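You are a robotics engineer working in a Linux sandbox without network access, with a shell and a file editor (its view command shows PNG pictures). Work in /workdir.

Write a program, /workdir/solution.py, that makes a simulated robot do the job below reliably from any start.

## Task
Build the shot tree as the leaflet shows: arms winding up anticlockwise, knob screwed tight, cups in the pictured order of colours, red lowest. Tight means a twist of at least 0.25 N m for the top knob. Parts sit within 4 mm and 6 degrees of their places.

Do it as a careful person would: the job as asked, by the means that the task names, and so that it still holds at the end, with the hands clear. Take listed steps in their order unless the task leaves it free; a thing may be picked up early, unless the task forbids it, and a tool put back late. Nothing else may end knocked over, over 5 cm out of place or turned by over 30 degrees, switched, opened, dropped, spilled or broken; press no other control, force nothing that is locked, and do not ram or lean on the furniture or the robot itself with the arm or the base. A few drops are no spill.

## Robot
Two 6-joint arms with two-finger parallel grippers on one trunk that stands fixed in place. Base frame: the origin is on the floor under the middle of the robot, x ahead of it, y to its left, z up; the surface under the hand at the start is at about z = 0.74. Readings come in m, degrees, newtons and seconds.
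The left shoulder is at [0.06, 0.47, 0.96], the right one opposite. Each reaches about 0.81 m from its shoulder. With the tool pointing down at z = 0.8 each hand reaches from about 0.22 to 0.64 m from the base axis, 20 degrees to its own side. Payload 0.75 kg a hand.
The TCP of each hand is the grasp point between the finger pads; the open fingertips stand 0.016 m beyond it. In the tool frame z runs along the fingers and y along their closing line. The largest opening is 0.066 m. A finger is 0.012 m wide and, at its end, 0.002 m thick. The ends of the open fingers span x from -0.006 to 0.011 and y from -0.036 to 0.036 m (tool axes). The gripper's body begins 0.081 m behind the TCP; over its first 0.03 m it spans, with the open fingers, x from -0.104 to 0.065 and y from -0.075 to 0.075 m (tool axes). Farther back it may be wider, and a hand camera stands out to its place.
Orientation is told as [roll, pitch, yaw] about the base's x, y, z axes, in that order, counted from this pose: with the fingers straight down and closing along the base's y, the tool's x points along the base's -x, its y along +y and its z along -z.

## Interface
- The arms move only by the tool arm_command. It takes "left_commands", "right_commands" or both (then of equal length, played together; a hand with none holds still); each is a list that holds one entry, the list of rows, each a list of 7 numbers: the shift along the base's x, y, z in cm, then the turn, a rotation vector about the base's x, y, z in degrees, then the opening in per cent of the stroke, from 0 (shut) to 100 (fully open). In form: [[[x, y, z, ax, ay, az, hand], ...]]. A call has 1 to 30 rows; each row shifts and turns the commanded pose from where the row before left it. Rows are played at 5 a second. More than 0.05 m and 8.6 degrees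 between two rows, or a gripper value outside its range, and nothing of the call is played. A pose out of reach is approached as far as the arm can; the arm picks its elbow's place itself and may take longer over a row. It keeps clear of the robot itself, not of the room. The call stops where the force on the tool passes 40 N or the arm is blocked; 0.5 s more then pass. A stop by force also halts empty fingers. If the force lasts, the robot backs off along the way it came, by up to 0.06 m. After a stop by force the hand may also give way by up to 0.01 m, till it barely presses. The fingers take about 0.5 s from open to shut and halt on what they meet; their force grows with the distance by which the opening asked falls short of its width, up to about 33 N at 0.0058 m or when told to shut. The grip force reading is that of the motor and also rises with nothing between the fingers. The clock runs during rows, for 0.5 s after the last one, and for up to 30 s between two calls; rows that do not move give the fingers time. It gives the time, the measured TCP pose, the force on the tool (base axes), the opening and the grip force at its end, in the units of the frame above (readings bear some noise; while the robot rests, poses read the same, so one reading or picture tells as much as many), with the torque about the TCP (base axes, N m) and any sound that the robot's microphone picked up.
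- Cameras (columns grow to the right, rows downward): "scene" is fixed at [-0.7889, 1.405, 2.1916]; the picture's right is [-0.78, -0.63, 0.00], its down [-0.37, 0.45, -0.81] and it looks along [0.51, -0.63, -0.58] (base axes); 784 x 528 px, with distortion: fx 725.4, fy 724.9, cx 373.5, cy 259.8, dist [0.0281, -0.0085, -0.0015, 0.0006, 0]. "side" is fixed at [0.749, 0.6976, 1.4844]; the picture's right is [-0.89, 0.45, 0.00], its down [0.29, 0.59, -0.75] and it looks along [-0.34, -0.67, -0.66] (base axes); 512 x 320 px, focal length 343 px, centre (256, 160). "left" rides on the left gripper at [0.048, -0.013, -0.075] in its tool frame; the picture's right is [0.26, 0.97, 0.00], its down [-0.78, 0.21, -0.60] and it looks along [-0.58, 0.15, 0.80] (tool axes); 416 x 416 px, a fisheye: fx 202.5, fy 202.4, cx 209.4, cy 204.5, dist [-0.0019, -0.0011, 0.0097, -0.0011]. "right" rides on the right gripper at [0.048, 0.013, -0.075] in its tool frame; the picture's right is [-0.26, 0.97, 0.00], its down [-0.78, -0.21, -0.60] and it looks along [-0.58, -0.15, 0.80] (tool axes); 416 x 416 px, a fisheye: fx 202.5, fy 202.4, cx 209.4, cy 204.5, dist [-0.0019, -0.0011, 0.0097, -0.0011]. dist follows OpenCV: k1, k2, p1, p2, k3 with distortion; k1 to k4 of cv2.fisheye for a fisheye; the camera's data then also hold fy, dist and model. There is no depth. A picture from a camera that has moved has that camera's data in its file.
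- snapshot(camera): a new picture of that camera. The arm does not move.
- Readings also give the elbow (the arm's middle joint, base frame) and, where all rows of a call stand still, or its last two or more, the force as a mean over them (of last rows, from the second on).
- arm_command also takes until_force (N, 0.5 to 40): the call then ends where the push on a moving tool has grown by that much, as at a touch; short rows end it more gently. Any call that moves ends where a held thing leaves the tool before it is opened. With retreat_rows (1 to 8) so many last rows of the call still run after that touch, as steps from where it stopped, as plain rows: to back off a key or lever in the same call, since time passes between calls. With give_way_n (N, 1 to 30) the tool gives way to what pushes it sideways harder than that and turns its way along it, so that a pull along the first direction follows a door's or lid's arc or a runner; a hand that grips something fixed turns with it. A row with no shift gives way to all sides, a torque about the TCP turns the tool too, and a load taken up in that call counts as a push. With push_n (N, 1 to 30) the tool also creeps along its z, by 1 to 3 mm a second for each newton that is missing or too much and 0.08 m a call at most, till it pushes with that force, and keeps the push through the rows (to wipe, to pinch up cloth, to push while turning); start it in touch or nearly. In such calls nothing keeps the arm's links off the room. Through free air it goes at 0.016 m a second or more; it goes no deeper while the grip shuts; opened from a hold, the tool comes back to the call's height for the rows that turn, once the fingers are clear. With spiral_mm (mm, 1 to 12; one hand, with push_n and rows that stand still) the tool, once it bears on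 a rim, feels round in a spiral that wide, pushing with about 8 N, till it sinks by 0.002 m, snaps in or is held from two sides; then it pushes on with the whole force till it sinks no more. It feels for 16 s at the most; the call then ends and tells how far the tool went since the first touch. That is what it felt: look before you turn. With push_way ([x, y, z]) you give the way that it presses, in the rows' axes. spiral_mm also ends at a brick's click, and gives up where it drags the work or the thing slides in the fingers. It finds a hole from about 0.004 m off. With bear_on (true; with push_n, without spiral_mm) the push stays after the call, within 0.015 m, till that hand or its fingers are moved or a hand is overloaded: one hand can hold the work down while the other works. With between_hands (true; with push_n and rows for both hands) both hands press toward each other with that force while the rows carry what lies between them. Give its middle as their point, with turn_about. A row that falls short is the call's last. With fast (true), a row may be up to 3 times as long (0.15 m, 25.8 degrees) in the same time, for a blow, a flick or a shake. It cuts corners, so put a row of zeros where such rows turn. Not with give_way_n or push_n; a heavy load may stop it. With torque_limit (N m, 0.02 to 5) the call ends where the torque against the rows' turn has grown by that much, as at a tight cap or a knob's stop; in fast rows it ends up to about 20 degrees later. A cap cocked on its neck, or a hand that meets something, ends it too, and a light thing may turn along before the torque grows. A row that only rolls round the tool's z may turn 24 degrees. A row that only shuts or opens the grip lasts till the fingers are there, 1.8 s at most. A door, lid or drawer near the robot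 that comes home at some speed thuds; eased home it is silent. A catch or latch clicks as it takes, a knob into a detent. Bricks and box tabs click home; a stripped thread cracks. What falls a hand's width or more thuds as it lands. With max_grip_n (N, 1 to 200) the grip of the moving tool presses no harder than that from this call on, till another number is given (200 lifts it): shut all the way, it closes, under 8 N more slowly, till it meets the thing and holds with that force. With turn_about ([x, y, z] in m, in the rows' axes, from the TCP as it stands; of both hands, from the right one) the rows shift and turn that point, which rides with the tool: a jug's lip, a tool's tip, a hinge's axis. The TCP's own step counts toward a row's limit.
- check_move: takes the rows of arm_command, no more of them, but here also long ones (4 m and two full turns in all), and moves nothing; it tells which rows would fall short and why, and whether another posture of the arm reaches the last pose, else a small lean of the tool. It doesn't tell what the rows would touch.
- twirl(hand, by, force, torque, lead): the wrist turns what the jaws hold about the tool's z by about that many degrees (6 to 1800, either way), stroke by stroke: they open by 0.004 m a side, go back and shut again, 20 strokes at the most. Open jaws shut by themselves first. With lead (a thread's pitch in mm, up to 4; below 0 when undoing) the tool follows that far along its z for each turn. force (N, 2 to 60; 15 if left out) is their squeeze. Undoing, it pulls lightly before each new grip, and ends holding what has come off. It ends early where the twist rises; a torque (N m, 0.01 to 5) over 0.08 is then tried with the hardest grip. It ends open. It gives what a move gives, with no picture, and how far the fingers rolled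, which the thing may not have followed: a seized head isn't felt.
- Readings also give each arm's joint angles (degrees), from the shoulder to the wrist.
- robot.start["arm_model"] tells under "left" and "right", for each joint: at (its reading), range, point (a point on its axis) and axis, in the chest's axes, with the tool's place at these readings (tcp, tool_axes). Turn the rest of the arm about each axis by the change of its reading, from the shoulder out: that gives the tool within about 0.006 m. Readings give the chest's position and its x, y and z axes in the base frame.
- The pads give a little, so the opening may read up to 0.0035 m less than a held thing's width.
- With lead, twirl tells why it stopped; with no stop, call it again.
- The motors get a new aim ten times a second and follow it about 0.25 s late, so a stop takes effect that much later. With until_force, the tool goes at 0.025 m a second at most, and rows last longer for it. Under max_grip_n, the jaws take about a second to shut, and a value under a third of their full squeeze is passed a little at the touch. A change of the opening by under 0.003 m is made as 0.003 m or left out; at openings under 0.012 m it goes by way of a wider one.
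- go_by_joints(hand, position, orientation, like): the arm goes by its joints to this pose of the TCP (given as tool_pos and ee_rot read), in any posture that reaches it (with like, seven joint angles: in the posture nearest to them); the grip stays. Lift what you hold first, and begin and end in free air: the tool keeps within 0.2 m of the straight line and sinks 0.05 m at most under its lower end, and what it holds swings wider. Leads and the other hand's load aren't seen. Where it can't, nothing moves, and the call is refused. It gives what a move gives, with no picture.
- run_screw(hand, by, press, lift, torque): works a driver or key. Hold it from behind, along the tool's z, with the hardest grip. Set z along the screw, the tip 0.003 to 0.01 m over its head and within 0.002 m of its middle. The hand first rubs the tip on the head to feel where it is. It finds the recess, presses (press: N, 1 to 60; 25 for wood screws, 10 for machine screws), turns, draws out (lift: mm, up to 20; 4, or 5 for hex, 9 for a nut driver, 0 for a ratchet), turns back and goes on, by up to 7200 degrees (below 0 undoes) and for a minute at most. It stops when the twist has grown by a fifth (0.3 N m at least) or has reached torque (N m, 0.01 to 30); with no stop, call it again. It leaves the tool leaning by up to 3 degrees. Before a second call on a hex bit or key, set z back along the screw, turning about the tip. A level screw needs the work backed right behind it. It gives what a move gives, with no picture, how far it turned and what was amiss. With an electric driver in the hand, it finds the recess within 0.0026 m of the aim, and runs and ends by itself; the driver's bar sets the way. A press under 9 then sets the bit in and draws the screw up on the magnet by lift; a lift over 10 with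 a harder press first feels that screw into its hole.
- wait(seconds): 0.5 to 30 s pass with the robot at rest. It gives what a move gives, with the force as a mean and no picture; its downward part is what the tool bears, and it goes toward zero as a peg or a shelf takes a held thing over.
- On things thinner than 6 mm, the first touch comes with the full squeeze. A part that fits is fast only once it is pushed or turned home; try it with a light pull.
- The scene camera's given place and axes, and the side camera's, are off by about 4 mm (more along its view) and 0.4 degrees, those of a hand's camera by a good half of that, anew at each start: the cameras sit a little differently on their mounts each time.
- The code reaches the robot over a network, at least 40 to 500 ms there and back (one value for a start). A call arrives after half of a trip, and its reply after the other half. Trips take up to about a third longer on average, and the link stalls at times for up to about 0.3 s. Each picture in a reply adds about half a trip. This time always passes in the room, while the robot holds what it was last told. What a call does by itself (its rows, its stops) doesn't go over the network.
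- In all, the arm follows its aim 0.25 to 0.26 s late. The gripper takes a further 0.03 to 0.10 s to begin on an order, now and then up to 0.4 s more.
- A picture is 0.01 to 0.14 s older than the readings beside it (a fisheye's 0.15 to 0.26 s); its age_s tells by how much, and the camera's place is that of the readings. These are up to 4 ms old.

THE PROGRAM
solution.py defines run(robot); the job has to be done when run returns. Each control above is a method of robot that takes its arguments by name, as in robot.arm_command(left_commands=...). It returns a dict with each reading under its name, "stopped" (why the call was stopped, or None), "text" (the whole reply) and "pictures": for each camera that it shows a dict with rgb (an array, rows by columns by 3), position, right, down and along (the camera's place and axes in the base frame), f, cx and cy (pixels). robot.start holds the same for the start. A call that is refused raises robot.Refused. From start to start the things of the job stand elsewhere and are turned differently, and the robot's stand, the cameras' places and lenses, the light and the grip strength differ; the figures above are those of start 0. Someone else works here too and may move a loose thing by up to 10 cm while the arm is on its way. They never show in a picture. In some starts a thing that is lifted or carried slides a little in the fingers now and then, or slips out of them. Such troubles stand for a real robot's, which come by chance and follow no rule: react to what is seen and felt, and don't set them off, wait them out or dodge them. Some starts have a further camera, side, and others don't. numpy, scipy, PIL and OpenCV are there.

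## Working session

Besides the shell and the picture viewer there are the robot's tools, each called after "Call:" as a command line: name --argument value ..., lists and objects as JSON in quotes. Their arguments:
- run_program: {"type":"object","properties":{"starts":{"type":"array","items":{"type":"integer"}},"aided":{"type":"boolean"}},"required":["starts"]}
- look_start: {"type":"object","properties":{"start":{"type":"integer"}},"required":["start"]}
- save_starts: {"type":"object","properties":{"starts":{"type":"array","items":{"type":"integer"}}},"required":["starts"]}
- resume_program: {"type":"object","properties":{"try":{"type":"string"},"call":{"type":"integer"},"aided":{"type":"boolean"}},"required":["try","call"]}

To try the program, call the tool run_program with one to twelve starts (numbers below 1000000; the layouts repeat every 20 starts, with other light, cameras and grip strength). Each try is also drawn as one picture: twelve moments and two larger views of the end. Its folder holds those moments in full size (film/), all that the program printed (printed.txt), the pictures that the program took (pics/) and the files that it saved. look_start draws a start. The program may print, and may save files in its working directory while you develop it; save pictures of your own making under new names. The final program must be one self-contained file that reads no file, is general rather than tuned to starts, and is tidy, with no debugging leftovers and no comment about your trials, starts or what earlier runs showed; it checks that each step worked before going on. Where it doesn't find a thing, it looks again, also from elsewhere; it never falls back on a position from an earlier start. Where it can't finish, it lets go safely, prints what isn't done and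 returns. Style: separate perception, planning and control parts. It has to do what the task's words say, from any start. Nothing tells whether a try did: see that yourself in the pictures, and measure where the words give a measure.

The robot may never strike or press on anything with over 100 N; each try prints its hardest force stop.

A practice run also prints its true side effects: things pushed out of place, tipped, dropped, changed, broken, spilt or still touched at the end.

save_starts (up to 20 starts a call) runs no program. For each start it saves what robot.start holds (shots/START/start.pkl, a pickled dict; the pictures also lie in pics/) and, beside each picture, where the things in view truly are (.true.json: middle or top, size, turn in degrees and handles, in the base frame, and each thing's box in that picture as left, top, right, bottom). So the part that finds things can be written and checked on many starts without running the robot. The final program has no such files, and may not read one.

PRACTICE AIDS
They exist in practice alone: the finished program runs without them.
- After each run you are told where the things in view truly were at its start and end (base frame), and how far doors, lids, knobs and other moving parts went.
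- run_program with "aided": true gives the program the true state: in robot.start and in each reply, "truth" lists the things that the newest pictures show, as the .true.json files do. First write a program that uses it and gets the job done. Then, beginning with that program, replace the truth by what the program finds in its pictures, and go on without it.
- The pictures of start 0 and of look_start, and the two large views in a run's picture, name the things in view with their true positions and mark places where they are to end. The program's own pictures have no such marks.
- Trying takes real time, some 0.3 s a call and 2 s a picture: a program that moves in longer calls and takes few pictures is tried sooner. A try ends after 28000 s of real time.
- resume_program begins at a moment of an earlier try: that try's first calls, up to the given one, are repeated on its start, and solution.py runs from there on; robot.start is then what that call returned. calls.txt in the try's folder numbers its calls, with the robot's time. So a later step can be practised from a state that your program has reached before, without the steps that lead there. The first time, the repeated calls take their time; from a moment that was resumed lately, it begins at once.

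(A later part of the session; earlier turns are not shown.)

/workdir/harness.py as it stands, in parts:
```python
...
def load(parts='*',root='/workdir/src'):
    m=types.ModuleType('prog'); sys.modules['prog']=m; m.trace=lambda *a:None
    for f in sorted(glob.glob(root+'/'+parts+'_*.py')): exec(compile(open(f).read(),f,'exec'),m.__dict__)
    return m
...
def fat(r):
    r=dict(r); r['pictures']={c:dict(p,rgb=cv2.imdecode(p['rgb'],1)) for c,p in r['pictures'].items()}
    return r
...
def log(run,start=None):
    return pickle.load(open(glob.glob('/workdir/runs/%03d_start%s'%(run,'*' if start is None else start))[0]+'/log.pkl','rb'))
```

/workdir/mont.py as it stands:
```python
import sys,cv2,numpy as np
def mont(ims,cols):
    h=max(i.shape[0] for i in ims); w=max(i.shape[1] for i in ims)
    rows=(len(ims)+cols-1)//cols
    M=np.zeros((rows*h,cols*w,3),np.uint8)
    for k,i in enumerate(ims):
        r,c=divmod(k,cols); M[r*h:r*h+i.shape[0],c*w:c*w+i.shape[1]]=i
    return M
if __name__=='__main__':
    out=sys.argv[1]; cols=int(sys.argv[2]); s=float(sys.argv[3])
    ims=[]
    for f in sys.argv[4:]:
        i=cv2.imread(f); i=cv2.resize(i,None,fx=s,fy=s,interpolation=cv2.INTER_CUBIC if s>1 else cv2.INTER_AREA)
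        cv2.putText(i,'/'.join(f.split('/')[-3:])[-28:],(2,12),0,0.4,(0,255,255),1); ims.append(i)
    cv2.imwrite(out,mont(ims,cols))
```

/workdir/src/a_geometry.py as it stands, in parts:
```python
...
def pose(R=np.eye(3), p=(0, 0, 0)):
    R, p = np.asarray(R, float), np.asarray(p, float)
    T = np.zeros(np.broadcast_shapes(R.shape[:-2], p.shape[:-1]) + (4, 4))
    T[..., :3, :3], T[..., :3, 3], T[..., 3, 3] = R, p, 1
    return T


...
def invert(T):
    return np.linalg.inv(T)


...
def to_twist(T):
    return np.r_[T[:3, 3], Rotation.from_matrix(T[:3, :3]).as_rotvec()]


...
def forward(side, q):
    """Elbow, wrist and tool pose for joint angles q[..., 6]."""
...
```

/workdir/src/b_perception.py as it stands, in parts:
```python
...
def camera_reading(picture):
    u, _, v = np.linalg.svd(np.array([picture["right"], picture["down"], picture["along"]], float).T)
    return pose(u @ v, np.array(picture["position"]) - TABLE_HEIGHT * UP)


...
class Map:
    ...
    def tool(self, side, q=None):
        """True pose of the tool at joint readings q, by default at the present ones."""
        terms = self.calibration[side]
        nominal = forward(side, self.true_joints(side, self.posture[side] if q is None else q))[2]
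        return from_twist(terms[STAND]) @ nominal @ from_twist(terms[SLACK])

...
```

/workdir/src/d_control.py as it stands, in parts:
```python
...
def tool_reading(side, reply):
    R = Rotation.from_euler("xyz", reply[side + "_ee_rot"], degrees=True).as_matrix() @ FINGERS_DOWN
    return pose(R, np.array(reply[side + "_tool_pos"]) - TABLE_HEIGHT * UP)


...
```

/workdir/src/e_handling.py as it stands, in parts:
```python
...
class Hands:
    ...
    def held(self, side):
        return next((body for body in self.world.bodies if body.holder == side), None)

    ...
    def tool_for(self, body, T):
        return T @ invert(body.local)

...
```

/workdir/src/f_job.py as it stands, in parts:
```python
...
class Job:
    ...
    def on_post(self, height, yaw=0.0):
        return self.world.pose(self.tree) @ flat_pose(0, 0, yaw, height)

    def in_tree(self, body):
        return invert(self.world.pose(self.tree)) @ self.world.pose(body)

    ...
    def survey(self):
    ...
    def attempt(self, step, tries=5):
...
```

```bash
cd /workdir; cat runs/022_start*/out.txt | head -60; ls runs | tail -8; grep -n "thread" -A14 runs/021_start0/out.txt | head -90
```

```text
[  38.78   33.26   65.36  -24.9    56.27 -131.88]
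-2 [-0.92 -0.44  1.52 -0.63  0.32 -0.71] [37.9, 32.8, 0.0, 67.0, -25.6, 56.4, -132.6]
-1.5 [-0.84 -0.54  1.65 -0.82  0.74 -0.71] [37.9, 32.7, 0.0, 67.0, -25.8, 57.0, -132.6]
-1 [-0.68 -0.54  1.44 -0.78  0.23 -0.65] [38.1, 32.7, 0.0, 66.9, -25.8, 56.4, -132.5]
-0.75 [-0.61 -0.56  1.2  -0.44  0.08 -0.37] [38.2, 32.7, 0.0, 66.5, -25.4, 56.4, -132.3]
-0.5 [-0.49 -0.59  1.15 -0.44  0.03 -0.22] [38.3, 32.7, 0.0, 66.5, -25.4, 56.4, -132.1]
-0.25 [-0.27 -0.57  0.84 -0.39  0.03 -0.16] [38.5, 32.7, 0.0, 66.2, -25.4, 56.3, -132.1]
0 [-0.19 -0.54  0.66 -0.18 -0.27  0.24] [38.6, 32.7, 0.0, 66.1, -25.1, 55.9, -131.7]
0.25 [-0.06 -0.56  0.5  -0.27 -0.43  0.41] [38.7, 32.7, 0.0, 65.8, -25.1, 55.9, -131.6]
0.5 [ 0.03 -0.52  0.19  0.29 -0.8   0.4 ] [38.8, 32.7, 0.0, 65.6, -24.6, 55.4, -131.5]
0.75 [ 0.16 -0.4  -0.09  0.35 -0.81  0.42] [38.9, 32.8, 0.0, 65.3, -24.6, 55.4, -131.5]
1 [ 0.36 -0.11 -0.45  0.31 -0.85  0.49] [39.1, 33.2, 0.0, 64.9, -24.6, 55.4, -131.5]
1.5 [ 0.51  0.28 -0.76  0.61 -0.94  0.81] [39.3, 33.5, 0.0, 64.6, -24.3, 55.3, -131.1]
2 [ 0.62  0.85 -1.35  1.16 -1.16  0.84] [39.4, 34.1, 0.0, 64.0, -23.8, 55.1, -131.0]
1.75 [ 0.63  0.9  -1.45  1.21 -1.15  0.71] [39.4, 34.1, 0.0, 63.9, -23.7, 55.0, -131.2]
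1.5 [ 0.62  0.85 -1.33  0.95 -1.27  0.7 ] [39.4, 34.1, 0.0, 63.9, -24.0, 55.1, -131.2]
1.25 [ 0.65  0.9  -1.4   0.86 -1.18  0.78] [39.4, 34.1, 0.0, 64.0, -24.0, 55.1, -131.2]
1 [ 0.59  0.84 -0.81  0.76 -1.23  0.72] [39.4, 34.1, 0.0, 64.5, -24.1, 55.1, -131.3]
0.75 [ 0.42  0.86 -0.51  0.72 -1.24  0.39] [39.2, 34.1, 0.0, 64.8, -24.3, 55.0, -131.4]
0.5 [ 0.31  0.87 -0.43  0.72 -1.19  0.25] [39.1, 34.1, 0.0, 64.9, -24.3, 55.1, -131.6]
0 [ 0.23  0.87  0.11 -0.12 -0.88  0.44] [39.0, 34.1, 0.0, 65.5, -25.1, 55.4, -131.4]
-0.5 [-0.1   0.64  0.99 -0.19 -0.99  0.09] [38.7, 33.9, 0.0, 66.3, -25.1, 55.4, -131.8]
-1 [-0.36  0.24  0.95 -0.35 -0.19 -0.19] [38.4, 33.5, 0.0, 66.3, -25.2, 56.0, -132.1]
0 [-0.13  0.21  0.36 -0.23 -0.01  0.05] [38.6, 33.5, 0.0, 65.8, -25.2, 56.2, -131.8]
[ 23.41  20.62  82.79  21.98  62.24 120.54]
-2 [-0.89 -0.76  1.79 -0.88  0.39 -1.01] [22.5, 19.9, 0.0, 84.6, 21.2, 62.6, 119.4]
-1.5 [-0.93 -0.84  1.89 -0.85  0.41 -1.16] [22.5, 19.8, 0.0, 84.7, 21.2, 62.7, 119.4]
-1 [-0.91 -0.88  1.36 -0.48  0.48 -1.13] [22.5, 19.8, 0.0, 84.1, 21.5, 62.8, 119.4]
-0.75 [-0.69 -0.82  0.76 -0.47  0.74 -0.85] [22.7, 19.8, 0.0, 83.6, 21.6, 62.9, 119.6]
-0.5 [-0.51 -0.86  0.8  -0.37  0.31 -0.37] [22.8, 19.8, 0.0, 83.6, 21.7, 62.6, 120.0]
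-0.25 [-0.48 -0.83  0.44 -0.33  0.37 -0.34] [22.9, 19.8, 0.0, 83.2, 21.7, 62.6, 120.1]
0 [-0.4  -0.77  0.08 -0.18  0.38 -0.23] [23.0, 19.8, 0.0, 82.9, 21.9, 62.6, 120.2]
0.25 [-0.19 -0.77 -0.03 -0.02  0.15 -0.25] [23.2, 19.8, 0.0, 82.9, 22.0, 62.3, 120.2]
0.5 [-0.07 -0.6  -0.22  0.02  0.04 -0.07] [23.4, 20.0, 0.0, 82.6, 22.0, 62.3, 120.4]
0.75 [ 0.07 -0.28 -0.52  0.04  0.05  0.04] [23.5, 20.3, 0.0, 82.3, 22.0, 62.2, 120.6]
1 [ 0.16 -0.21 -0.53  0.57 -0.4   0.22] [23.5, 20.4, 0.0, 82.3, 22.6, 61.8, 120.7]
1.5 [ 0.4   0.37 -1.11  0.69 -0.41  0.46] [23.8, 21.0, 0.0, 81.7, 22.7, 61.7, 121.0]
2 [ 0.68  0.85 -1.59  0.88 -0.72  0.54] [24.1, 21.4, 0.0, 81.3, 22.8, 61.4, 121.1]
1.75 [ 0.71  0.84 -1.59  0.81 -0.81  0.61] [24.1, 21.4, 0.0, 81.2, 22.8, 61.4, 121.1]
1.5 [ 0.7   0.87 -1.61  0.84 -0.77  0.49] [24.1, 21.5, 0.0, 81.2, 22.8, 61.4, 121.0]
1.25 [ 0.55  0.8  -1.21  0.89 -0.92  0.31] [24.0, 21.5, 0.0, 81.5, 22.9, 61.4, 120.8]
1 [ 0.54  0.81 -1.24  0.62 -0.71  0.34] [23.9, 21.5, 0.0, 81.5, 22.7, 61.5, 120.8]
0.75 [ 0.31  0.83 -0.92  0.62 -0.74  0.2 ] [23.7, 21.4, 0.0, 81.8, 22.7, 61.6, 120.6]
0.5 [ 0.24  0.84 -0.91  0.39 -0.13  0.24] [23.6, 21.4, 0.0, 82.0, 22.4, 62.0, 120.6]
0 [-0.15  0.84 -0.85  0.33  0.1  -0.01] [23.2, 21.4, 0.0, 82.0, 22.4, 62.2, 120.5]
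-0.5 [-0.33  0.74  0.07  0.02  0.03 -0.76] [23.1, 21.3, 0.0, 82.9, 22.1, 62.2, 119.6]
-1 [-0.51  0.12  0.82 -0.21  0.13 -0.86] [22.9, 20.7, 0.0, 83.7, 21.9, 62.3, 119.6]
0 [-0.38  0.12  0.43  0.02  0.16 -0.26] [23.0, 20.7, 0.0, 83.3, 22.1, 62.4, 120.1]
019_start0
020_start0
020_start1
020_start2
020_start3
021_start0
021_start3
022_start0
16:c48 thread 0
17-   look c49 pin:0.39/0.59/0 arm*:0.86/0.84/0 n 6
18-   travel c51 l [-0.04  0.46  0.03  0.1   0.01 -0.19]
19-   look c52 tre:0.31/0.64/3 arm*:0.86/0.79/0 n 13
20-   path c53 l at [471.48  -1.05 222.83] err [0.3  0.66 1.64] [-0.15  0.01 -0.2 ] F [-4.1  2.9 -2.8] T [-0.08 -0.13  0.04] w 35.2
21-   look c54 tre:0.29/0.80/3 arm*:0.86/0.71/0 n 12
22-   align [2.1  0.96 0.28]
23-   path c55 l at [471.68  -0.22 221.75] err [0.55 1.42 0.47] [0.12 0.12 0.29] F [-4.3  2.3 -3.6] T [-0.08 -0.1   0.04] w 35.2
24-   look c56 tre:0.27/0.83/2 arm*:0.86/0.71/0 n 12
25-   align [2.85 0.06 0.38]
26-   path c57 l at [471.92  -1.48 221.14] err [ 0.79  0.08 -0.19] [-0.04 -0.19  0.1 ] F [ 3.9 -3.6  0.9] T [ 0.11  0.09 -0.04] w 35.2
27-   look c58 tre:0.24/0.86/3 arm*:0.86/0.71/0 n 12
28-   align [1.65 0.64 0.21]
29-   path c59 l at [471.1   -2.15 222.  ] err [-0.04 -0.65  0.58] [-0.11  0.06 -0.18] F [-0.3 -1.1 -1.2] T [-0.08 -0.1   0.06] w 35.2
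30-   look c60 tre:0.31/0.62/2 arm*:0.86/0.75/0 n 12
--
37:c64 threaded? 0 [  0.38  -0.02 188.52  -0.15   0.16  -0.29]
38-   path c65 l at [470.24  -2.41 135.87] err [-1.22 -0.63  3.55] [-0.33 -0.39 -0.  ] F [-2.   1.1 -5.1] T [-0.06 -0.03  0.1 ] w 35.2
39-   path c67 l at [470.84  -1.68 249.81] err [ 0.82  0.76 -0.02] [ 0.14  0.19 -0.03] F [-1.1  2.6 -1.2] T [-0.05 -0.07  0.08] w 52.2
40-   look c68 tre:0.74/0.80/1 n 12 LOST arm
41-c68 heights [0.26 0.3  0.19 0.57 0.7  0.74 0.82 0.97 0.83 0.97 0.96 0.96 0.96]
42-c68 released at 0.1143 now 0.0685
43-c68 pick arm right tilt 34 top az -135 cost 0.5
44-   travel c69 l [-0.4  -0.11 -0.64  0.12  0.84 -0.1 ]
45-   travel c70 r [-0.01 -0.13  0.24 -0.1   0.02  0.16]
46-   look c71  n 3
47-   path c72 r at [ 526.9  -252.02   18.21] err [-0.16  0.15 -0.42] [-0.14  0.17  0.02] F [-1.3 -0.5  0.1] T [-0.06  0.02 -0.03] w 53.0
48-   look c73  n 4
49-   align [2.71 0.27 0.18]
50-   path c74 r at [ 527.63 -251.73   17.78] err [ 0.53  0.43 -0.88] [ 0.16 -0.06 -0.07] F [-0.8 -0.8 -0.7] T [ 0.04 -0.05  0.03] w 53.0
51-   look c75  n 3
--
58:c79 thread 1
59-   look c80 arm*:0.44/0.94/1 n 4
60-   travel c81 r [-0.03 -0.3  -0.13  0.08 -0.02 -0.37]
61-   look c82 tre:0.37/0.84/0 arm*:0.44/0.89/2 n 9
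62-   path c83 r at [461.79  -7.83 221.78] err [ 0.43  1.33 -0.13] [ 0.33 -0.03  0.13] F [1.7 2.6 0.3] T [-0.12  0.01 -0.08] w 35.2
63-   look c84 tre:0.36/0.89/1 arm*:0.43/0.89/0 n 9
64-   align [3.89 0.29 0.53]
65-   path c85 r at [461.55 -10.02 221.25] err [ 0.27 -0.8  -0.67] [-0.13  0.04 -0.23] F [ 1.1  0.9 -0.5] T [-0.07  0.1  -0.05] w 35.2
66-   look c86 tre:0.35/0.87/0 arm*:0.43/0.84/0 n 9
67-   align [1.99 0.54 0.2 ]
68-   path c87 r at [461.55  -8.66 221.64] err [ 0.28  0.58 -0.24] [ 0.05 -0.05  0.09] F [-0.1 -0.8 -0.9] T [ 0.01 -0.05  0.05] w 35.2
69-   look c88 tre:0.36/0.88/0 arm*:0.43/0.90/0 n 9
70-   align [3.02 0.19 0.28]
71-   path c89 r at [460.72  -9.05 221.91] err [-0.53  0.2   0.02] [-0.07  0.17  0.22] F [-2.8 -5.8 -1.4] T [ 0.05 -0.08  0.01] w 35.2
72-   look c90 tre:0.36/0.84/0 arm*:0.43/0.85/0 n 9
--
79:c94 threaded? 0 [  0.12  -4.16 200.83  -1.09   0.37   0.3 ]
80-   path c95 r at [462.98  -6.93 229.6 ] err [-0.72 -0.44  0.55] [-0.13  0.12  0.08] F [-2.8 -4.1 -1.6] T [ 0.04 -0.07  0.03] w 35.2
81-   path c96 r at [461.16  -8.61 222.01] err [0.02 0.68 0.13] [ 0.18 -0.09  0.04] F [ 0.9  1.4 -0.2] T [-0.05  0.04 -0.05] w 35.2
82-   look c97 tre:0.35/0.82/5 arm*:0.43/0.89/0 n 9
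83-   align [2.92 0.23 0.39]
84-   path c98 r at [460.75  -9.14 222.03] err [-0.4   0.2   0.04] [-0.1  -0.    0.15] F [1.  2.8 0.7] T [-0.13  0.04 -0.03] w 35.2
85-   look c99 tre:0.35/0.88/7 arm*:0.43/0.87/0 n 9
86-   align [2.2  0.51 0.28]
87-   path c100 r at [460.99  -8.81 221.73] err [-0.12  0.49 -0.23] [ 0.17 -0.17 -0.05] F [1.9 3.3 0.2] T [-0.13  0.04 -0.09] w 35.2
88-   look c101 tre:0.35/0.84/0 arm*:0.43/0.92/0 n 9
89-   align [2.81 0.28 0.39]
90-   path c102 r at [460.7   -9.31 221.16] err [-0.41 -0.01 -0.77] [-0.17 -0.01  0.21] F [ 1.4  2.3 -0.3] T [-0.04  0.03 -0.04] w 35.2
91-   look c103 tre:0.35/0.86/0 arm*:0.43/0.85/0 n 9
92-   align [2.19 0.34 0.16]
93-   path c104 r at [460.34  -9.62 220.64] err [-0.77 -0.32 -1.28] [-0.1   0.27 -0.13] F [-1.5 -3.6 -0.6] T [-0.04 -0.03  0.04] w 35.2
--
98:c107 threaded? 1 [ -0.15  -2.14 198.2   -0.67   0.2   -0.13]
99-   path c108 r at [463.66  -8.87 226.7 ] err [ 1.13 -0.86  0.15] [-0.37 -0.06 -0.26] F [-3.1 -4.6 -2. ] T [ 0.06 -0.06  0.03] w 35.2
100-   path c109 r at [461.48  -8.32 218.93] err [ 0.4   1.   -3.01] [-0.01 -0.07  0.25] F [3.4 7.8 3.9] T [-0.13  0.1  -0.07] w 35.2
101-   look c110 tre:0.36/0.88/0 arm*:0.41/0.95/0 n 9
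102-   align [3.5  3.04 0.31]
103-   path c111 r at [460.56 -10.26 220.37] err [-0.48 -0.89 -1.59] [-0.11  0.05 -0.13] F [ 2.2  3.  -0.9] T [-0.07  0.06 -0.02] w 35.2
104-   look c112 tre:0.37/0.85/1 arm*:0.43/0.88/0 n 9
105-   align [1.41 1.11 0.12]
106-   path c113 r at [460.46  -8.63 223.21] err [-0.56  0.71  1.24] [0.27 0.12 0.16] F [1.7 2.3 0.9] T [-0.08  0.07 -0.09] w 35.2
107-   look c114 tre:0.36/0.82/5 arm*:0.43/0.85/0 n 9
108-   align [2.24 1.18 0.37]
109-   path c115 r at [461.91  -9.49 220.45] err [ 0.87 -0.16 -1.55] [-0.05 -0.14 -0.11] F [ 0.8  0.7 -1.2] T [ 0.02 -0.08  0.05] w 35.2
110-   look c116 tre:0.35/0.84/10 arm*:0.43/0.90/0 n 9
111-   align [3.74 0.88 0.54]
112-   path c117 r at [460.83  -9.7  219.96] err [-0.2  -0.33 -2.01] [-0.1   0.26  0.01] F [-0.2  0.7 -1.5] T [-0.1   0.02 -0.05] w 35.2
--
117:c120 threaded? 2 [ -0.56  -1.53 196.6   -0.41   0.2    0.11]
118-   path c121 r at [462.69  -9.41 229.06] err [ 0.29 -0.65  3.99] [0.17 0.03 0.05] F [ 0.   0.4 -0.3] T [-0.05  0.05  0.  ] w 35.2
119-   path c122 r at [460.8   -8.77 222.31] err [-0.25  0.62  0.27] [ 0.09 -0.09  0.11] F [-0.2 -1.5 -1.8] T [ 0.01 -0.02  0.  ] w 35.2
120-   look c123 tre:0.36/0.84/0 arm*:0.43/0.86/0 n 9
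121-   align [2.71 0.69 0.35]
122-   path c124 r at [460.66 -10.26 223.27] err [-0.4  -0.89  1.29] [-0.16  0.11 -0.11] F [-2.  -5.2 -3.5] T [ 0.04 -0.06  0.06] w 35.2
123-   look c125 tre:0.38/0.85/0 arm*:0.43/0.93/0 n 9
124-   align [1.44 1.47 0.21]
125-   path c126 r at [460.8   -8.85 221.62] err [-0.25  0.54 -0.38] [ 0.12 -0.07 -0.13] F [-1.6 -2.  -2.1] T [ 0.07 -0.02  0.06] w 35.2
126-   look c127 tre:0.36/0.86/0 arm*:0.43/0.89/0 n 9
```

```bash
cd /workdir; cat > replay.py <<'E'
import os; os.environ['OMP_NUM_THREADS']=os.environ['OPENBLAS_NUM_THREADS']='1'
import harness, numpy as np
class End(Exception): pass
class Replay:
    class Refused(Exception): pass
    def __init__(s,run,start,upto=10**9):
        s.L=harness.log(run,start); s.start=harness.fat(s.L[0][2]); s.log=[s.L[0]]; s.upto=upto
    def __getattr__(s,name):
        def call(**k):
            i=len(s.log)
            if i>=len(s.L) or i>s.upto: raise End('end of log')
            if s.L[i][0]!=name: raise End('diverged at %d: %s vs %s'%(i,name,s.L[i][0]))
            s.log.append(s.L[i]); return harness.fat(s.L[i][2])
        return call
E
cat > r1.py <<'E'
import replay,harness,sys,numpy as np
P=harness.load(); D=P.DEG
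R=replay.Replay(21,0,135); j=P.Job(R); W=j.world
look=j.hands.look; last={}
def mylook(side):
    b=W.tool(side); v=look(side); a=W.tool(side); n=len(R.log)-1
    if n>=52 and j.tree:
        rel=P.invert(W.pose(j.tree)); rel[:3,:3]=np.eye(3); rel[:3,3]=-W.pose(j.tree)[:3,3]
        rd=P.forward(side,v.q)[2]; tr=rel@a
        if side in last:
            q0,rd0,tr0=last[side]
            print(n,side[0],'dq',(v.q-q0)/D,'read',(rd[:3,3]-rd0[:3,3])*1e3,'true',(tr[:3,3]-tr0[:3,3])*1e3,'| rot read',P.to_twist(P.pose(rd[:3,:3]@rd0[:3,:3].T))[3:]/D,'true',P.to_twist(P.pose(tr[:3,:3]@tr0[:3,:3].T))[3:]/D, 'age',R.log[-1][2]['pictures'][side].get('age_s'))
        last[side]=(v.q,rd,tr)
    return v
j.hands.look=mylook
try:
    j.survey()
    for _ in range(3): j.attempt(j.mount_arm,2)
except replay.End as e: print(e)
print(j.hands.limbs['right'].q/D)
E
python r1.py
```

```text
54 l dq [ 0.15 -0.81  5.07 -1.42 -4.28  2.74] read [ -1.22   0.08 -17.31] true [  0.12   0.33 -17.43] | rot read [-0.86 -0.15 -0.53] true [-0.9  -0.32 -0.05] age 0.186
56 l dq [ 0.01 -0.07  0.18  0.17  0.07 -0.53] read [-0.17  1.01 -0.72] true [-0.32  0.96 -0.94] | rot read [0.25 0.28 0.43] true [0.29 0.34 0.37] age 0.177
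58 l dq [-0.05  0.24 -0.3  -0.11 -0.11  0.21] read [ 0.35 -1.46 -0.45] true [ 0.09 -1.25 -0.55] | rot read [-0.19 -0.15 -0.19] true [-0.17 -0.12 -0.23] age 0.158
60 l dq [-0.01  0.31 -0.75 -0.16  0.63 -0.1 ] read [-0.39 -0.81  1.05] true [-0.45 -0.65  0.87] | rot read [-0.03  0.26 -0.18] true [-0.05  0.26 -0.22] age 0.182
62 l dq [ 0.03 -0.13  0.44  0.25 -0.4  -0.38] read [ 0.78  0.95 -1.39] true [ 0.66  0.85 -1.47] | rot read [ 0.17 -0.02  0.51] true [0.16 0.07 0.48] age 0.186
64 l dq [-0.07  0.16  2.38 -0.81 -2.25  2.04] read [ -1.7   -1.13 -13.55] true [ -1.05  -1.07 -13.72] | rot read [-0.26 -0.15 -0.86] true [-0.26 -0.24 -0.59] age 0.175
68 l dq [ 0.04 -0.4  -7.32  1.48  6.66 -4.03] read [ 1.49  1.   42.07] true [ 0.2   0.78 42.93] | rot read [ 0.04 -0.16  0.79] true [ 0.04 -0.05  0.23] age 0.157
73 r dq [ 0.03  6.64 -0.45 -2.68 -4.71  4.9 ] read [  0.43   0.38 -54.88] true [  0.53   0.63 -54.85] | rot read [-0.01 -0.08 -0.02] true [ 0.03 -0.01  0.13] age 0.187
75 r dq [-0.03 -0.04  0.27 -0.11 -0.47  0.43] read [-0.07  0.1  -0.91] true [ 0.37  0.23 -0.62] | rot read [ 0.33 -0.2  -0.09] true [ 0.32 -0.29 -0.03] age 0.171
77 r dq [-0.02  0.    0.04 -0.05  0.32 -0.  ] read [-0.56 -1.31  0.13] true [-1.09 -1.17 -0.18] | rot read [-0.31  0.12 -0.15] true [-0.31  0.11 -0.12] age 0.169
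80 r dq [-0.09 -6.25  0.06  2.96  4.6  -5.24] read [ 0.52  0.55 52.66] true [ 0.57  0.13 53.06] | rot read [0.14 0.3  0.13] true [ 0.16  0.24 -0.04] age 0.172
82 r dq [ 20.5    1.84 -39.66  11.03  17.78 -44.22] read [-61.6  245.65 178.16] true [-66.01 243.78 179.86] | rot read [ 0.94  0.34 45.66] true [ 0.02 -0.13 44.48] age 0.162
84 r dq [ 0.04  0.52  4.51 -0.5  -4.18  2.93] read [  0.06   1.4  -29.07] true [  0.38   1.89 -28.87] | rot read [ 0.13  0.23 -0.47] true [ 0.2   0.24 -0.34] age 0.178
86 r dq [ 0.    0.01  0.1  -0.11  0.47  0.24] read [-0.56 -1.89 -0.9 ] true [-0.56 -2.04 -0.84] | rot read [-0.38  0.18 -0.43] true [-0.39  0.22 -0.43] age 0.168
88 r dq [-0.01  0.01 -0.07  0.11 -0.26 -0.25] read [0.3  1.07 0.34] true [0.23 1.21 0.34] | rot read [ 0.17 -0.05  0.32] true [ 0.21 -0.08  0.33] age 0.182
90 r dq [ 0.    0.   -0.19  0.2   0.33 -0.28] read [-0.66 -0.2   0.56] true [-0.67 -0.3   0.4 ] | rot read [-0.13  0.22  0.07] true [-0.16  0.22  0.07] age 0.163
92 r dq [ 0.02  0.02 -0.09 -0.15  0.01  0.45] read [0.36 0.11 0.55] true [ 0.5  -0.    0.57] | rot read [ 0.2  -0.17 -0.36] true [ 0.24 -0.18 -0.36] age 0.177
94 r dq [ 0.14 -0.57  2.13 -1.1  -2.21  1.06] read [ 1.02  0.58 -3.69] true [ 0.72  0.84 -3.61] | rot read [ 0.3  -1.11  0.37] true [ 0.3  -1.07  0.46] age 0.163
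97 r dq [-0.1   0.31 -1.52  0.8   1.66 -0.88] read [-0.87 -0.62  3.5 ] true [-1.3  -0.3   3.16] | rot read [-0.27  0.79 -0.2 ] true [-0.15  0.97 -0.28] age 0.173
99 r dq [ 0.01 -0.03  0.05 -0.1   0.18 -0.23] read [-0.15 -0.81  0.01] true [ 0.45 -1.22  0.21] | rot read [-0.33  0.02  0.11] true [-0.5  -0.15  0.07] age 0.176
101 r dq [-0.04  0.04 -0.01  0.11 -0.22  0.27] read [ 0.35  0.63 -0.31] true [ 0.23  0.65 -0.26] | rot read [ 0.35 -0.01 -0.16] true [ 0.38 -0.03 -0.12] age 0.18
103 r dq [-0.01 -0.    0.02  0.2   0.16 -0.46] read [-0.68 -0.33 -0.58] true [-0.54 -0.34 -0.6 ] | rot read [-0.28  0.26  0.3 ] true [-0.28  0.24  0.31] age 0.171
105 r dq [ 0.01  0.06 -0.08  0.14  0.22  0.19] read [-0.66 -0.17 -0.6 ] true [-0.53 -0.32 -0.64] | rot read [ 0.02  0.21 -0.26] true [ 0.04  0.21 -0.29] age 0.175
107 r dq [ 0.07 -0.42  1.87 -0.83 -1.79  1.13] read [ 0.76 -0.18 -4.41] true [ 0.57 -0.03 -4.39] | rot read [ 0.27 -0.75  0.02] true [ 0.3  -0.74  0.1 ] age 0.172
110 r dq [-0.1   0.54 -1.6   0.65  0.98 -1.25] read [0.59 1.45 2.35] true [0.59 1.4  2.35] | rot read [-0.17  0.45  0.45] true [-0.23  0.47  0.39] age 0.17
112 r dq [ 0.   -0.49  0.5  -0.04  0.13  0.34] read [-0.95 -1.73  2.01] true [-0.89 -1.99  1.93] | rot read [ 0.05  0.02 -0.34] true [-0.01  0.03 -0.37] age 0.16
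114 r dq [-0.05  0.01 -0.47  0.41 -0.11 -0.39] read [0.33 1.86 2.23] true [-0.14  1.16  2.36] | rot read [0.49 0.05 0.32] true [0.26 0.17 0.26] age 0.174
116 r dq [-0.01  0.23  0.13 -0.55 -0.13  0.41] read [ 1.39 -0.85 -2.27] true [ 1.85  0.29 -2.2 ] | rot read [-0.29 -0.34 -0.27] true [ 0.04 -0.5  -0.15] age 0.155
118 r dq [ 0.02  0.07 -0.21  0.37  0.67 -0.4 ] read [-1.66 -0.81 -0.61] true [-1.6  -1.14 -0.92] | rot read [-0.4   0.55  0.02] true [-0.43  0.58 -0.01] age 0.159
120 r dq [ 0.04 -0.51  2.11 -0.67 -1.84  1.03] read [ 0.24 -0.66 -5.13] true [ 0.05 -0.48 -5.04] | rot read [ 0.22 -0.56  0.08] true [ 0.24 -0.59  0.19] age 0.157
123 r dq [-0.01  0.37 -2.26  0.69  1.7  -1.12] read [-0.07  1.74  7.62] true [0.09 1.61 7.58] | rot read [0.09 0.35 0.09] true [0.08 0.34 0.01] age 0.164
125 r dq [-0.03  0.1  -0.43  0.01  0.74 -0.17] read [-0.11 -1.36  1.01] true [-0.28 -1.33  0.82] | rot read [-0.36  0.18 -0.24] true [-0.37  0.17 -0.22] age 0.168
127 r dq [ 0.01 -0.03  0.47 -0.14 -0.79  0.4 ] read [ 0.58  1.05 -1.71] true [ 0.57  0.97 -1.43] | rot read [ 0.35 -0.25  0.05] true [ 0.35 -0.23  0.04] age 0.182
129 r dq [-0.06 -0.03 -0.2   0.24  0.21 -0.54] read [-0.06 -0.16  1.07] true [-0.06 -0.36  0.93] | rot read [-0.11  0.18  0.29] true [-0.18  0.19  0.24] age 0.163
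131 r dq [ 0.    0.03 -0.02 -0.1  -0.26  0.26] read [0.65 0.72 0.17] true [0.7  0.81 0.25] | rot read [ 0.27 -0.21 -0.09] true [ 0.32 -0.22 -0.05] age 0.187
133 r dq [ 0.1  -0.52  2.53 -0.79 -1.84  1.2 ] read [-0.63 -1.55 -7.41] true [-0.73 -1.37 -7.19] | rot read [-0.1  -0.44  0.01] true [-0.06 -0.43  0.07] age 0.186
end of log
[  57.31   42.91   49.36  -28.46   72.5  -113.33]
```

```bash
cd /workdir; cat > r1.py <<'E'
import replay,harness,sys,numpy as np
P=harness.load(); D=P.DEG
R=replay.Replay(21,0,94); j=P.Job(R); W=j.world
def tr(kind,*a):
    n=len(R.log)-1
    if n>=82 and kind=='align':
        arm=j.hands.held('right'); print(n,a[0]*1e3,'tool',W.tool('right')[:3,3]*1e3,'aim',j.hands.tool_for(arm,j.on_post(P.POST_TOP+0.003,P.FACET))[:3,3]*1e3,'ring',j.in_tree(arm)[:3,3]*1e3,'post',j.on_post(0.2)[:3,3]*1e3, 'local',arm.local[:3,3]*1e3)
    if n>=82 and kind=='path': print('   path',W.tool('right')[:3,3]*1e3,a[1][:3,3]*1e3)
P.trace=tr
try:
    j.survey()
    for _ in range(3): j.attempt(j.mount_arm,2)
except replay.End as e: print(e)
E
python r1.py
```

```text
   path [461.79  -7.83 221.78] [461.36  -9.16 221.91]
84 [3.89 0.29 9.25] tool [463.59  -6.22 222.17] aim [461.28  -9.23 221.91] ring [  3.19  -2.36 203.79] post [470.35 -10.   200.43] local [-2.41  0.46 20.  ]
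   path [461.55 -10.02 221.25] [461.28  -9.23 221.91]
86 [1.99 0.54 3.52] tool [463.02  -8.26 221.33] aim [461.26  -9.24 221.88] ring [  0.95  -1.75 202.96] post [470.32 -10.03 200.43] local [-2.39  0.49 19.96]
   path [461.55  -8.66 221.64] [461.26  -9.24 221.88]
88 [3.02 0.19 4.86] tool [463.22  -7.04 221.68] aim [461.25  -9.25 221.89] ring [  2.3   -2.01 203.31] post [470.29 -10.03 200.44] local [-2.39  0.49 19.97]
   path [460.72  -9.05 221.91] [461.25  -9.25 221.89]
90 [2.35 0.15 3.71] tool [462.52  -7.33 222.08] aim [461.22  -9.25 221.92] ring [  1.98  -1.27 203.65] post [470.26 -10.03 200.44] local [-2.41  0.48 19.99]
   path [461.24  -8.89 222.29] [461.22  -9.25 221.92]
92 [2.66 0.77 5.96] tool [463.01  -7.33 222.66] aim [461.2   -9.26 221.91] ring [  1.99  -1.84 204.27] post [470.25 -10.05 200.45] local [-2.39  0.5  19.98]
   path [462.14  -7.93 218.56] [461.22  -9.28 206.91]
end of log
```

```bash
cd /workdir; cat > r2.py <<'E'
import harness,sys,numpy as np
P=harness.load(); D=P.DEG
for st in (0,3):
  L=harness.log(21,st); print([k for k in L[5][2]], [ (i,L[i][0]) for i in range(3,8)])
  for side in P.SIDES:
    T=P.tool_reading(side,L[0][2]); A=[]; B=[]
    for i,(n,k,r) in enumerate(L):
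        if side+'_tool_pos' in r: T=P.tool_reading(side,r)
        if side in r['pictures'] and n!='arm_command':
            C=P.camera_reading(r['pictures'][side]); M=P.invert(T)@C
            if not A: M0=M
            A.append(T); B.append(C)
            if i<20 or i%12==0: print(st,side,i,M[:3,3]*1e3,P.to_twist(P.invert(M0)@M)[3:]/D)
    A=np.array(A);B=np.array(B)
    X=np.concatenate([A[:,:3,:3],np.tile(np.eye(3),(len(A),1,1))],2).reshape(-1,6); y=(B[:,:3,3]-A[:,:3,3]).ravel()
    s=np.linalg.lstsq(X,y,rcond=None)[0]; print('fit',s*1e3,'rms',np.std(X@s-y)*1e3)
E
python r2.py
```

```text
['stopped', 'text', 'time_s', 'left_tool_pos', 'left_ee_rot', 'left_ft_force', 'left_ft_torque', 'left_grip_width', 'left_gripper_force', 'left_joint angles', 'left_elbow', 'right_tool_pos', 'right_ee_rot', 'right_ft_force', 'right_ft_torque', 'right_grip_width', 'right_gripper_force', 'right_joint angles', 'right_elbow', "right joints allow a turn about the tool's z of", 'chest position', 'chest axes', 'pictures'] [(3, 'arm_command'), (4, 'snapshot'), (5, 'arm_command'), (6, 'snapshot'), (7, 'arm_command')]
0 right 0 [ 47.03  13.41 -75.42] [-0.  0. -0.]
0 right 4 [ 48.64  12.94 -74.75] [ 0.01  0.02 -0.09]
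0 right 6 [ 46.93  13.45 -74.91] [ 0.09 -0.09  0.01]
0 right 8 [ 47.32  13.23 -74.15] [ 0.07 -0.04 -0.01]
0 right 11 [ 48.03  11.44 -75.06] [ 0.04 -0.05 -0.06]
0 right 13 [ 48.69  12.76 -74.71] [ 0.07 -0.1  -0.05]
0 right 15 [ 48.14  12.77 -74.29] [ 0.06 -0.09  0.  ]
0 right 17 [ 47.25  11.65 -74.97] [-0.   -0.09 -0.07]
0 right 19 [ 46.66  11.92 -75.66] [-0.14 -0.11  0.05]
0 right 84 [ 48.24  12.   -74.69] [-0.02 -0.12 -0.06]
0 right 120 [ 48.5   11.64 -74.85] [ 0.04 -0.09  0.04]
0 right 144 [ 48.34  12.02 -74.88] [ 0.05 -0.1   0.06]
fit [ 47.69  12.64 -75.09   0.83   0.76   0.15] rms 0.15718058342730007
0 left 0 [ 48.08 -12.15 -74.31] [ 0. -0.  0.]
0 left 36 [ 47.73 -13.33 -74.13] [ 0.12  0.02 -0.03]
0 left 60 [ 46.99 -12.52 -74.81] [-0.02  0.02 -0.04]
fit [ 47.7  -12.66 -75.04  -0.16   0.69  -0.79] rms 0.183812499308088
['stopped', 'text', 'time_s', 'left_tool_pos', 'left_ee_rot', 'left_ft_force', 'left_ft_torque', 'left_grip_width', 'left_gripper_force', 'left_joint angles', 'left_elbow', 'right_tool_pos', 'right_ee_rot', 'right_ft_force', 'right_ft_torque', 'right_grip_width', 'right_gripper_force', 'right_joint angles', 'right_elbow', "right joints allow a turn about the tool's z of", 'chest position', 'chest axes', 'pictures'] [(3, 'arm_command'), (4, 'snapshot'), (5, 'arm_command'), (6, 'snapshot'), (7, 'arm_command')]
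3 right 0 [ 48.47  12.27 -75.2 ] [-0.  0. -0.]
3 right 4 [ 46.85  12.2  -75.14] [0.07 0.   0.06]
3 right 6 [ 48.32  12.35 -75.14] [ 0.05 -0.04  0.  ]
3 right 8 [ 48.07  12.19 -75.9 ] [ 0.06 -0.01  0.01]
3 right 11 [ 47.2   13.21 -75.21] [ 0.09 -0.03 -0.04]
3 right 13 [ 47.33  12.41 -75.89] [ 0.1  -0.03  0.  ]
3 right 15 [ 47.67  12.56 -75.77] [ 0.06 -0.03  0.03]
3 right 17 [ 47.6   13.28 -75.46] [ 0.1  -0.07 -0.07]
3 right 19 [ 48.24  12.87 -75.15] [ 0.08 -0.12 -0.04]
3 right 48 [ 48.17  13.43 -74.51] [ 0.06 -0.07  0.03]
3 right 96 [ 47.21  12.8  -75.41] [ 0.05 -0.01 -0.01]
fit [ 47.71  12.63 -75.08  -0.72  -0.39   0.1 ] rms 0.18656099006718588
3 left 0 [ 47.85 -12.98 -74.48] [ 0.  0. -0.]
3 left 36 [ 46.98 -12.53 -74.82] [0.07 0.11 0.01]
fit [ 47.65 -12.63 -74.93   0.04  -0.47  -0.43] rms 0.1922146212301113
```

```bash
cd /workdir; cat dev2.py; cat t2.py t3.py | head -60; python - <<'E'
import json,glob,numpy as np
print(open('shots/0/pics/000_scene.true.json').read()[:900] if glob.glob('shots/0/pics/000_scene.true.json') else glob.glob('shots/0/*')+glob.glob('shots/0/*/*'))
E
cat t4.py
```

```text
import pickle,sys
from kin import *
np.set_printoptions(precision=2,suppress=True,linewidth=200)
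def grav(h,q,m=(0.5,1,0.05,0.0)):
    P,A,p,R=chain(h,q); t=np.zeros(6)
    for j in range(6):
        v=m[0]*(P[2]-P[j])*(j<2)+m[1]*(P[3]-P[j])*(j<3)+m[2]*R[:,2]+m[3]*R[:,0]
        t[j]=-np.cross(A[j],v)[2]
    return t
SAG=np.array([0,2.3,1.3,7,7,0])*D
def fric(h,q): return (np.array([0.16,0.5,0.4,0.16,0.27,0.25])+np.array([0,1.15,0,0,0,0])*np.abs(grav(h,q)))*D
def bias(h,q): return SAG*grav(h,q)
CAL={'right':(np.array([0.76,-0.4,1.08,-1.47,-1.73,-1.37])*D,np.zeros(3)),'left':(np.array([1.31,-0.93,1.55,-4.3,-2.15,1.24])*D,np.zeros(3))}
class Hand:
    def __init__(s,d,h):
        s.d,s.h=d,h; s.g=100; s.off,s.shift=CAL[h]; s.c=s.q()-bias(h,s.q())
    def q(s):
        r=s.d.r; return ik(s.h,np.array(r[s.h+'_tool_pos']),Rof(r[s.h+'_ee_rot']),near=canon(s.h,r[s.h+'_joint angles']))
    def pose(s): p,R=fk(s.h,s.q()+s.off); return p+s.shift,R
    def solve(s,p,R,near=None):
        q=ik(s.h,np.array(p)-s.shift,R,near=None if near is None else near+s.off)
        assert q is not None,('unreachable',p)
        return q-s.off
    def send(s,cs,**k):
        rows=[]; p0,R0_=fk(s.h,s.c)
        for c in cs:
            p,R=fk(s.h,c); w=logR(R@R0_.T)/D; n=max(1,int(np.ceil(max(np.linalg.norm(p-p0)/0.049,np.linalg.norm(w)/8.5))))
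            rows+=[list((p-p0)*100/n)+list(w/n)+[s.g]]*n; p0,R0_=p,R
        for i in range(0,len(rows),30):
            s.d.r=s.d.robot.arm_command(**{s.h+'_commands':[rows[i:i+30]]},**k)
            if s.d.r['stopped']: break
        s.c=cs[-1]
    def follow(s,qs,hold=1,relax=True,gain=0.5,**k):
        q0=s.q(); cs=[]; st=np.zeros(6)
        for q in qs:
            dq=q-q0; mv=np.abs(dq)>0.04*D; st=np.where(mv,np.sign(dq)*fric(s.h,q),st); q0=np.where(mv,q,q0); cs.append(q-bias(s.h,q)+st)
        cs+=[cs[-1]]*hold
        if relax: cs.append(qs[-1]-bias(s.h,qs[-1]))
        qa=s.q(); s.send(cs,**k); e=s.q()-qs[-1]
        s.c=s.c+e*(1 if s.d.r['stopped'] else gain)
        s.d.rec('go',h=s.h,qa=qa,qd=qs[-1],qm=s.q(),hold=hold)
        return e
    def line(s,p,R,step=0.02,ang=6,g=None,tag='',**k):
        if g is not None: s.g=g
        p0,R0_=s.pose(); p=np.array(p,float); w=logR(R@R0_.T); n=max(1,int(np.ceil(max(np.linalg.norm(p-p0)/step,np.linalg.norm(w)/D/ang)))); q=s.q(); qs=[]
        for i in range(1,n+1): q=s.solve(p0+(p-p0)*i/n,rv(w*i/n)@R0_,q); qs.append(q)
        e=s.follow(qs,**k); s.report(p,R,tag)
    def joints(s,p,R,g=None,tag='',**k):
        if g is not None: s.g=g
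        q0=s.q(); q=s.solve(p,R); n=max(1,int(np.ceil(np.abs(q-q0).max()/D/6)))
        s.follow([q0+(q-q0)*i/n for i in range(1,n+1)],**k); s.report(p,R,tag)
    def report(s,p,R,tag=''):
        pm,Rm=s.pose(); r=s.d.r
        print(tag,s.h[0],'p',pm*1000,'err',(pm-p)*1000,logR(Rm@R.T)/D,'F',r[s.h+'_ft_force'],'T',r[s.h+'_ft_torque'],'w',r[s.h+'_grip_width'],r[s.h+'_gripper_force'],r['stopped'] or '',r['time_s'],[l for l in r['text'].split('\n') if 'sound' in l or 'heard' in l] or '')
    def grip(s,g,n=2,**k):
        s.g=g; s.send([s.c]*n,**k); s.report(*s.pose(),'grip'); s.d.rec('grip',h=s.h)
class Dev:
    def __init__(s,robot):
        s.robot=robot; s.r=robot.start; s.log=[]; s.H={h:Hand(s,h) for h in SG}
    def rec(s,kind,**k): s.log.append(dict(kind=kind,r={a:b for a,b in s.r.items() if a!='pictures'},**k))
    def snap(s,c,tag=''):
        r=s.robot.snapshot(camera=c); s.rec('snap',cam=c,pic=r['pictures'][c],tag=tag,truth=r.get('truth')); s.truth=r.get('truth'); return r['pictures'][c]
def main(robot,f):
    d=Dev(robot); out=sys.stdout; sys.stdout=open('out.txt','w',buffering=1)
    try: f(d)
    finally: pickle.dump(d.log,open('log.pkl','wb')); sys.stdout=out
import harness,sys,cv2,numpy as np
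from mont import mont
P=harness.load('[abd]')
def views(run,st):
    L=harness.log(run,st); s=harness.fat(L[0][2]); M={h:P.invert(P.tool_reading(h,s))@P.camera_reading(s['pictures'][h]) for h in P.SIDES}; V=[]; w={}
    for n,k,r in L:
        for h in P.SIDES: w[h]=r.get(h+'_grip_width',w.get(h))
        if n=='snapshot': h=k['camera']; V.append(P.View(h,harness.fat(r)['pictures'][h],M[h],w[h]))
    return M,V
def pic(v): return np.clip(v.tone[:,:,::-1]*190,0,255).astype(np.uint8)
if __name__=='__main__':
    M,V=views(20,sys.argv[1]); ims=[]
    for v in V[3:5]+V[11:12]:
        im=pic(v); im[v.clear<1,0]=120; ims.append(im)
        ims.append((np.dstack([v.likeness('dark'),v.likeness('gold'),sum(v.likeness(c) for c in P.COLOUR_ORDER)]).clip(0,1)*255).astype(np.uint8))
    cv2.imwrite('v/a.png',mont(ims[::2]+ims[1::2],3))
from t2 import *
import time
D=P.DEG
def truth(run,st):
    T={}
    for n,k,r in harness.log(run,st):
        for t in r.get('truth') or []: T[tuple(t['centre'])]=t
    return [(t['name'],P.flat_pose(*t['centre'][:2],t['yaw']*D)@P.flat_pose(-0.0515*('arm' in t['name']),0)) for t in T.values()]
def errs(W,TR):
    E=[]
    for b in W.bodies:
        if b.shape is P.ARM or b.shape is P.CUP:
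            c=[T for n,T in TR if (b.colour if b.shape is P.CUP else 'arm') in n]; Tb=W.pose(b); T=min(c,key=lambda T:np.linalg.norm(T[:2,3]-Tb[:2,3]))
            E.append([*(Tb[:3,3]-T[:3,3])*1000,P.wrap(P.yaw_of(Tb)-P.yaw_of(T))/D*(b.shape is P.ARM)])
    E=np.array(E); return 'mean %s sd %s max %s'%(E.mean(0),E.std(0),np.abs(E-E.mean(0)).max(0))
Q=[]
def trace(kind,*a):
    if kind=='fit': Q.append((a[1].name,a[3],a[4].quality,a[4].surprise))
    elif kind=='found': print(a[0],round(a[1],2),end='; ')
    elif kind=='yaw': print('yaw',(a[0]-a[0].min())[::2]*1000)
    else: print(kind,*a)
P.trace=trace
if __name__=='__main__':
  for st in sys.argv[2:]:
    run=int(sys.argv[1]); t=time.time(); M,V=views(run,st); TR=truth(run,st); W=P.Map(M); P.calibrate_roughly(W,V); print([W.calibration[h][0]/D for h in P.SIDES],time.time()-t)
    D0=W.doubt.copy(); P.find_parts(W,V); print('\n',errs(W,TR),time.time()-t)
    for it in range(2):
        Q.clear(); miss=[b.name for v in V for b in W.observe(v)]; q=np.array([x[1:] for x in Q]); print(errs(W,TR),'q',np.percentile(q[:,1],[2,10,50]),'sur',np.percentile(q[:,2],[50,90,99]),len(q),miss,time.time()-t)
        if it==0:
            tr=W.bodies[0]; y=P.post_yaw(W,V,tr); tr.local=P.flat_pose(*tr.local[:2,3],y); print('yaw',y/D); W.doubt=D0.copy()
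            for b in W.bodies: W.put(b,b.local,P.ON_TABLE)
    for h in P.SIDES: c=W.calibration[h]; print(h,c[0]/D,c[1]/D,c[2][:3]*1000,c[4][:3]*1000,c[4][3:]/D)
    print('tree',W.bodies[0].local[:3,3],P.yaw_of(W.bodies[0].local)/D,np.sqrt(W.doubt[65,65])/D)
{"time_s": 0.0, "things": [{"name": "tree arm", "centre": [0.305, 0.145, 0.75], "size": [0.139, 0.046, 0.021], "yaw": 78.0, "tilt": 0, "foot_top_z": [0.74, 0.761], "box": [348, 310, 373, 330]}, {"name": "red shot cup", "centre": [0.278, -0.439, 0.768], "size": [0.045, 0.044, 0.056], "yaw": -15.0, "tilt": 0, "foot_top_z": [0.74, 0.796], "box": [461, 229, 475, 248]}, {"name": "tree arm", "centre": [0.301, -0.27, 0.75], "size": [0.139, 0.046, 0.021], "yaw": -52.0, "tilt": 0, "foot_top_z": [0.74, 0.761], "box": [426, 250, 441, 277]}, {"name": "orange shot cup", "centre": [0.51, 0.302, 0.768], "size": [0.045, 0.044, 0.056], "yaw": 92.0, "tilt": 0, "foot_top_z": [0.74, 0.796], "box": [260, 306, 275, 328]}, {"name": "tree arm", "centre": [0.416, 0.19, 0.75], "size": [0.139, 0.046, 0.021], "yaw": -120.0, "tilt": 0, "foot_top_z": [0.74, 0.761], "box": [294, 307, 331, 327]}, {"name": "yellow shot 
import harness,sys,json,time,numpy as np,pickle
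P=harness.load('[abcd]'); D=P.DEG
POST={0:(0.465,-0.01),1:(0.46,-0.11)}
def layout(s):
    T={}
    for c in ['scene','side','left','right']:
        try: th=json.load(open(f'shots/{s}/pics/000_{c}.true.json'))['things']
        except FileNotFoundError: continue
        for t in th: T[tuple(t['centre'])]=t
    return [(t['name'],P.flat_pose(*t['centre'][:2],t['yaw']*D)@P.flat_pose(-0.0515*('arm' in t['name']),0)) for t in T.values()]
st=pickle.load(open('shots/0/start.pkl','rb')); M={h:P.invert(P.tool_reading(h,st))@P.camera_reading(st['pictures'][h]) for h in P.SIDES}
def world(s,post):
    W=P.Map(M); pl=P.Planner(W); tree=W.add(P.TREE,'dark'); tree.local=P.flat_pose(*post)
    for n,T in layout(s):
        b=W.add(P.ARM,'gold') if 'arm' in n else W.add(P.CUP,n.split()[0]); b.local=T; pl.extent.include(b)
    return W,pl,tree
def desc(W,m,b):
    if m.side is None: return '--'
    T=m.grasp['tool']; return '%s%d%s%s(%.1f)'%(m.side[0],round(np.arccos(-T[2,2])/D),'t' if T[2,0]>0 else 'b','d' if T[0,3]>0.05 else '',m.cost)
if __name__=='__main__':
  for post in [(0.465,-0.01),(0.46,-0.11),(0.41,-0.07),(0.52,-0.11),(0.52,0.0)]:
    print(post)
    for y0 in range(0,360,45):
        W=P.Map(M); pl=P.Planner(W); tree=W.add(P.TREE,'dark'); tree.local=P.flat_pose(*post,y0*D); arms=[]
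        for k in range(8): a=W.add(P.ARM,'gold'); a.local=tree.local@P.seat(k); arms.append(a)
        o=''
        for k in range(8):
            c=W.add(P.CUP,'red'); c.local=arms[k].local@P.flat_pose(P.ARM_LENGTH,0,0,P.DISH_FLOOR)
            r=[pl.holds(c,h,P.GRASPS['cup'],c.local[None])[0]['cost'].min(initial=9.9) for h in P.SIDES]; o+=' %.1f/%.1f'%tuple(r)
        print('  ',y0,o)
```

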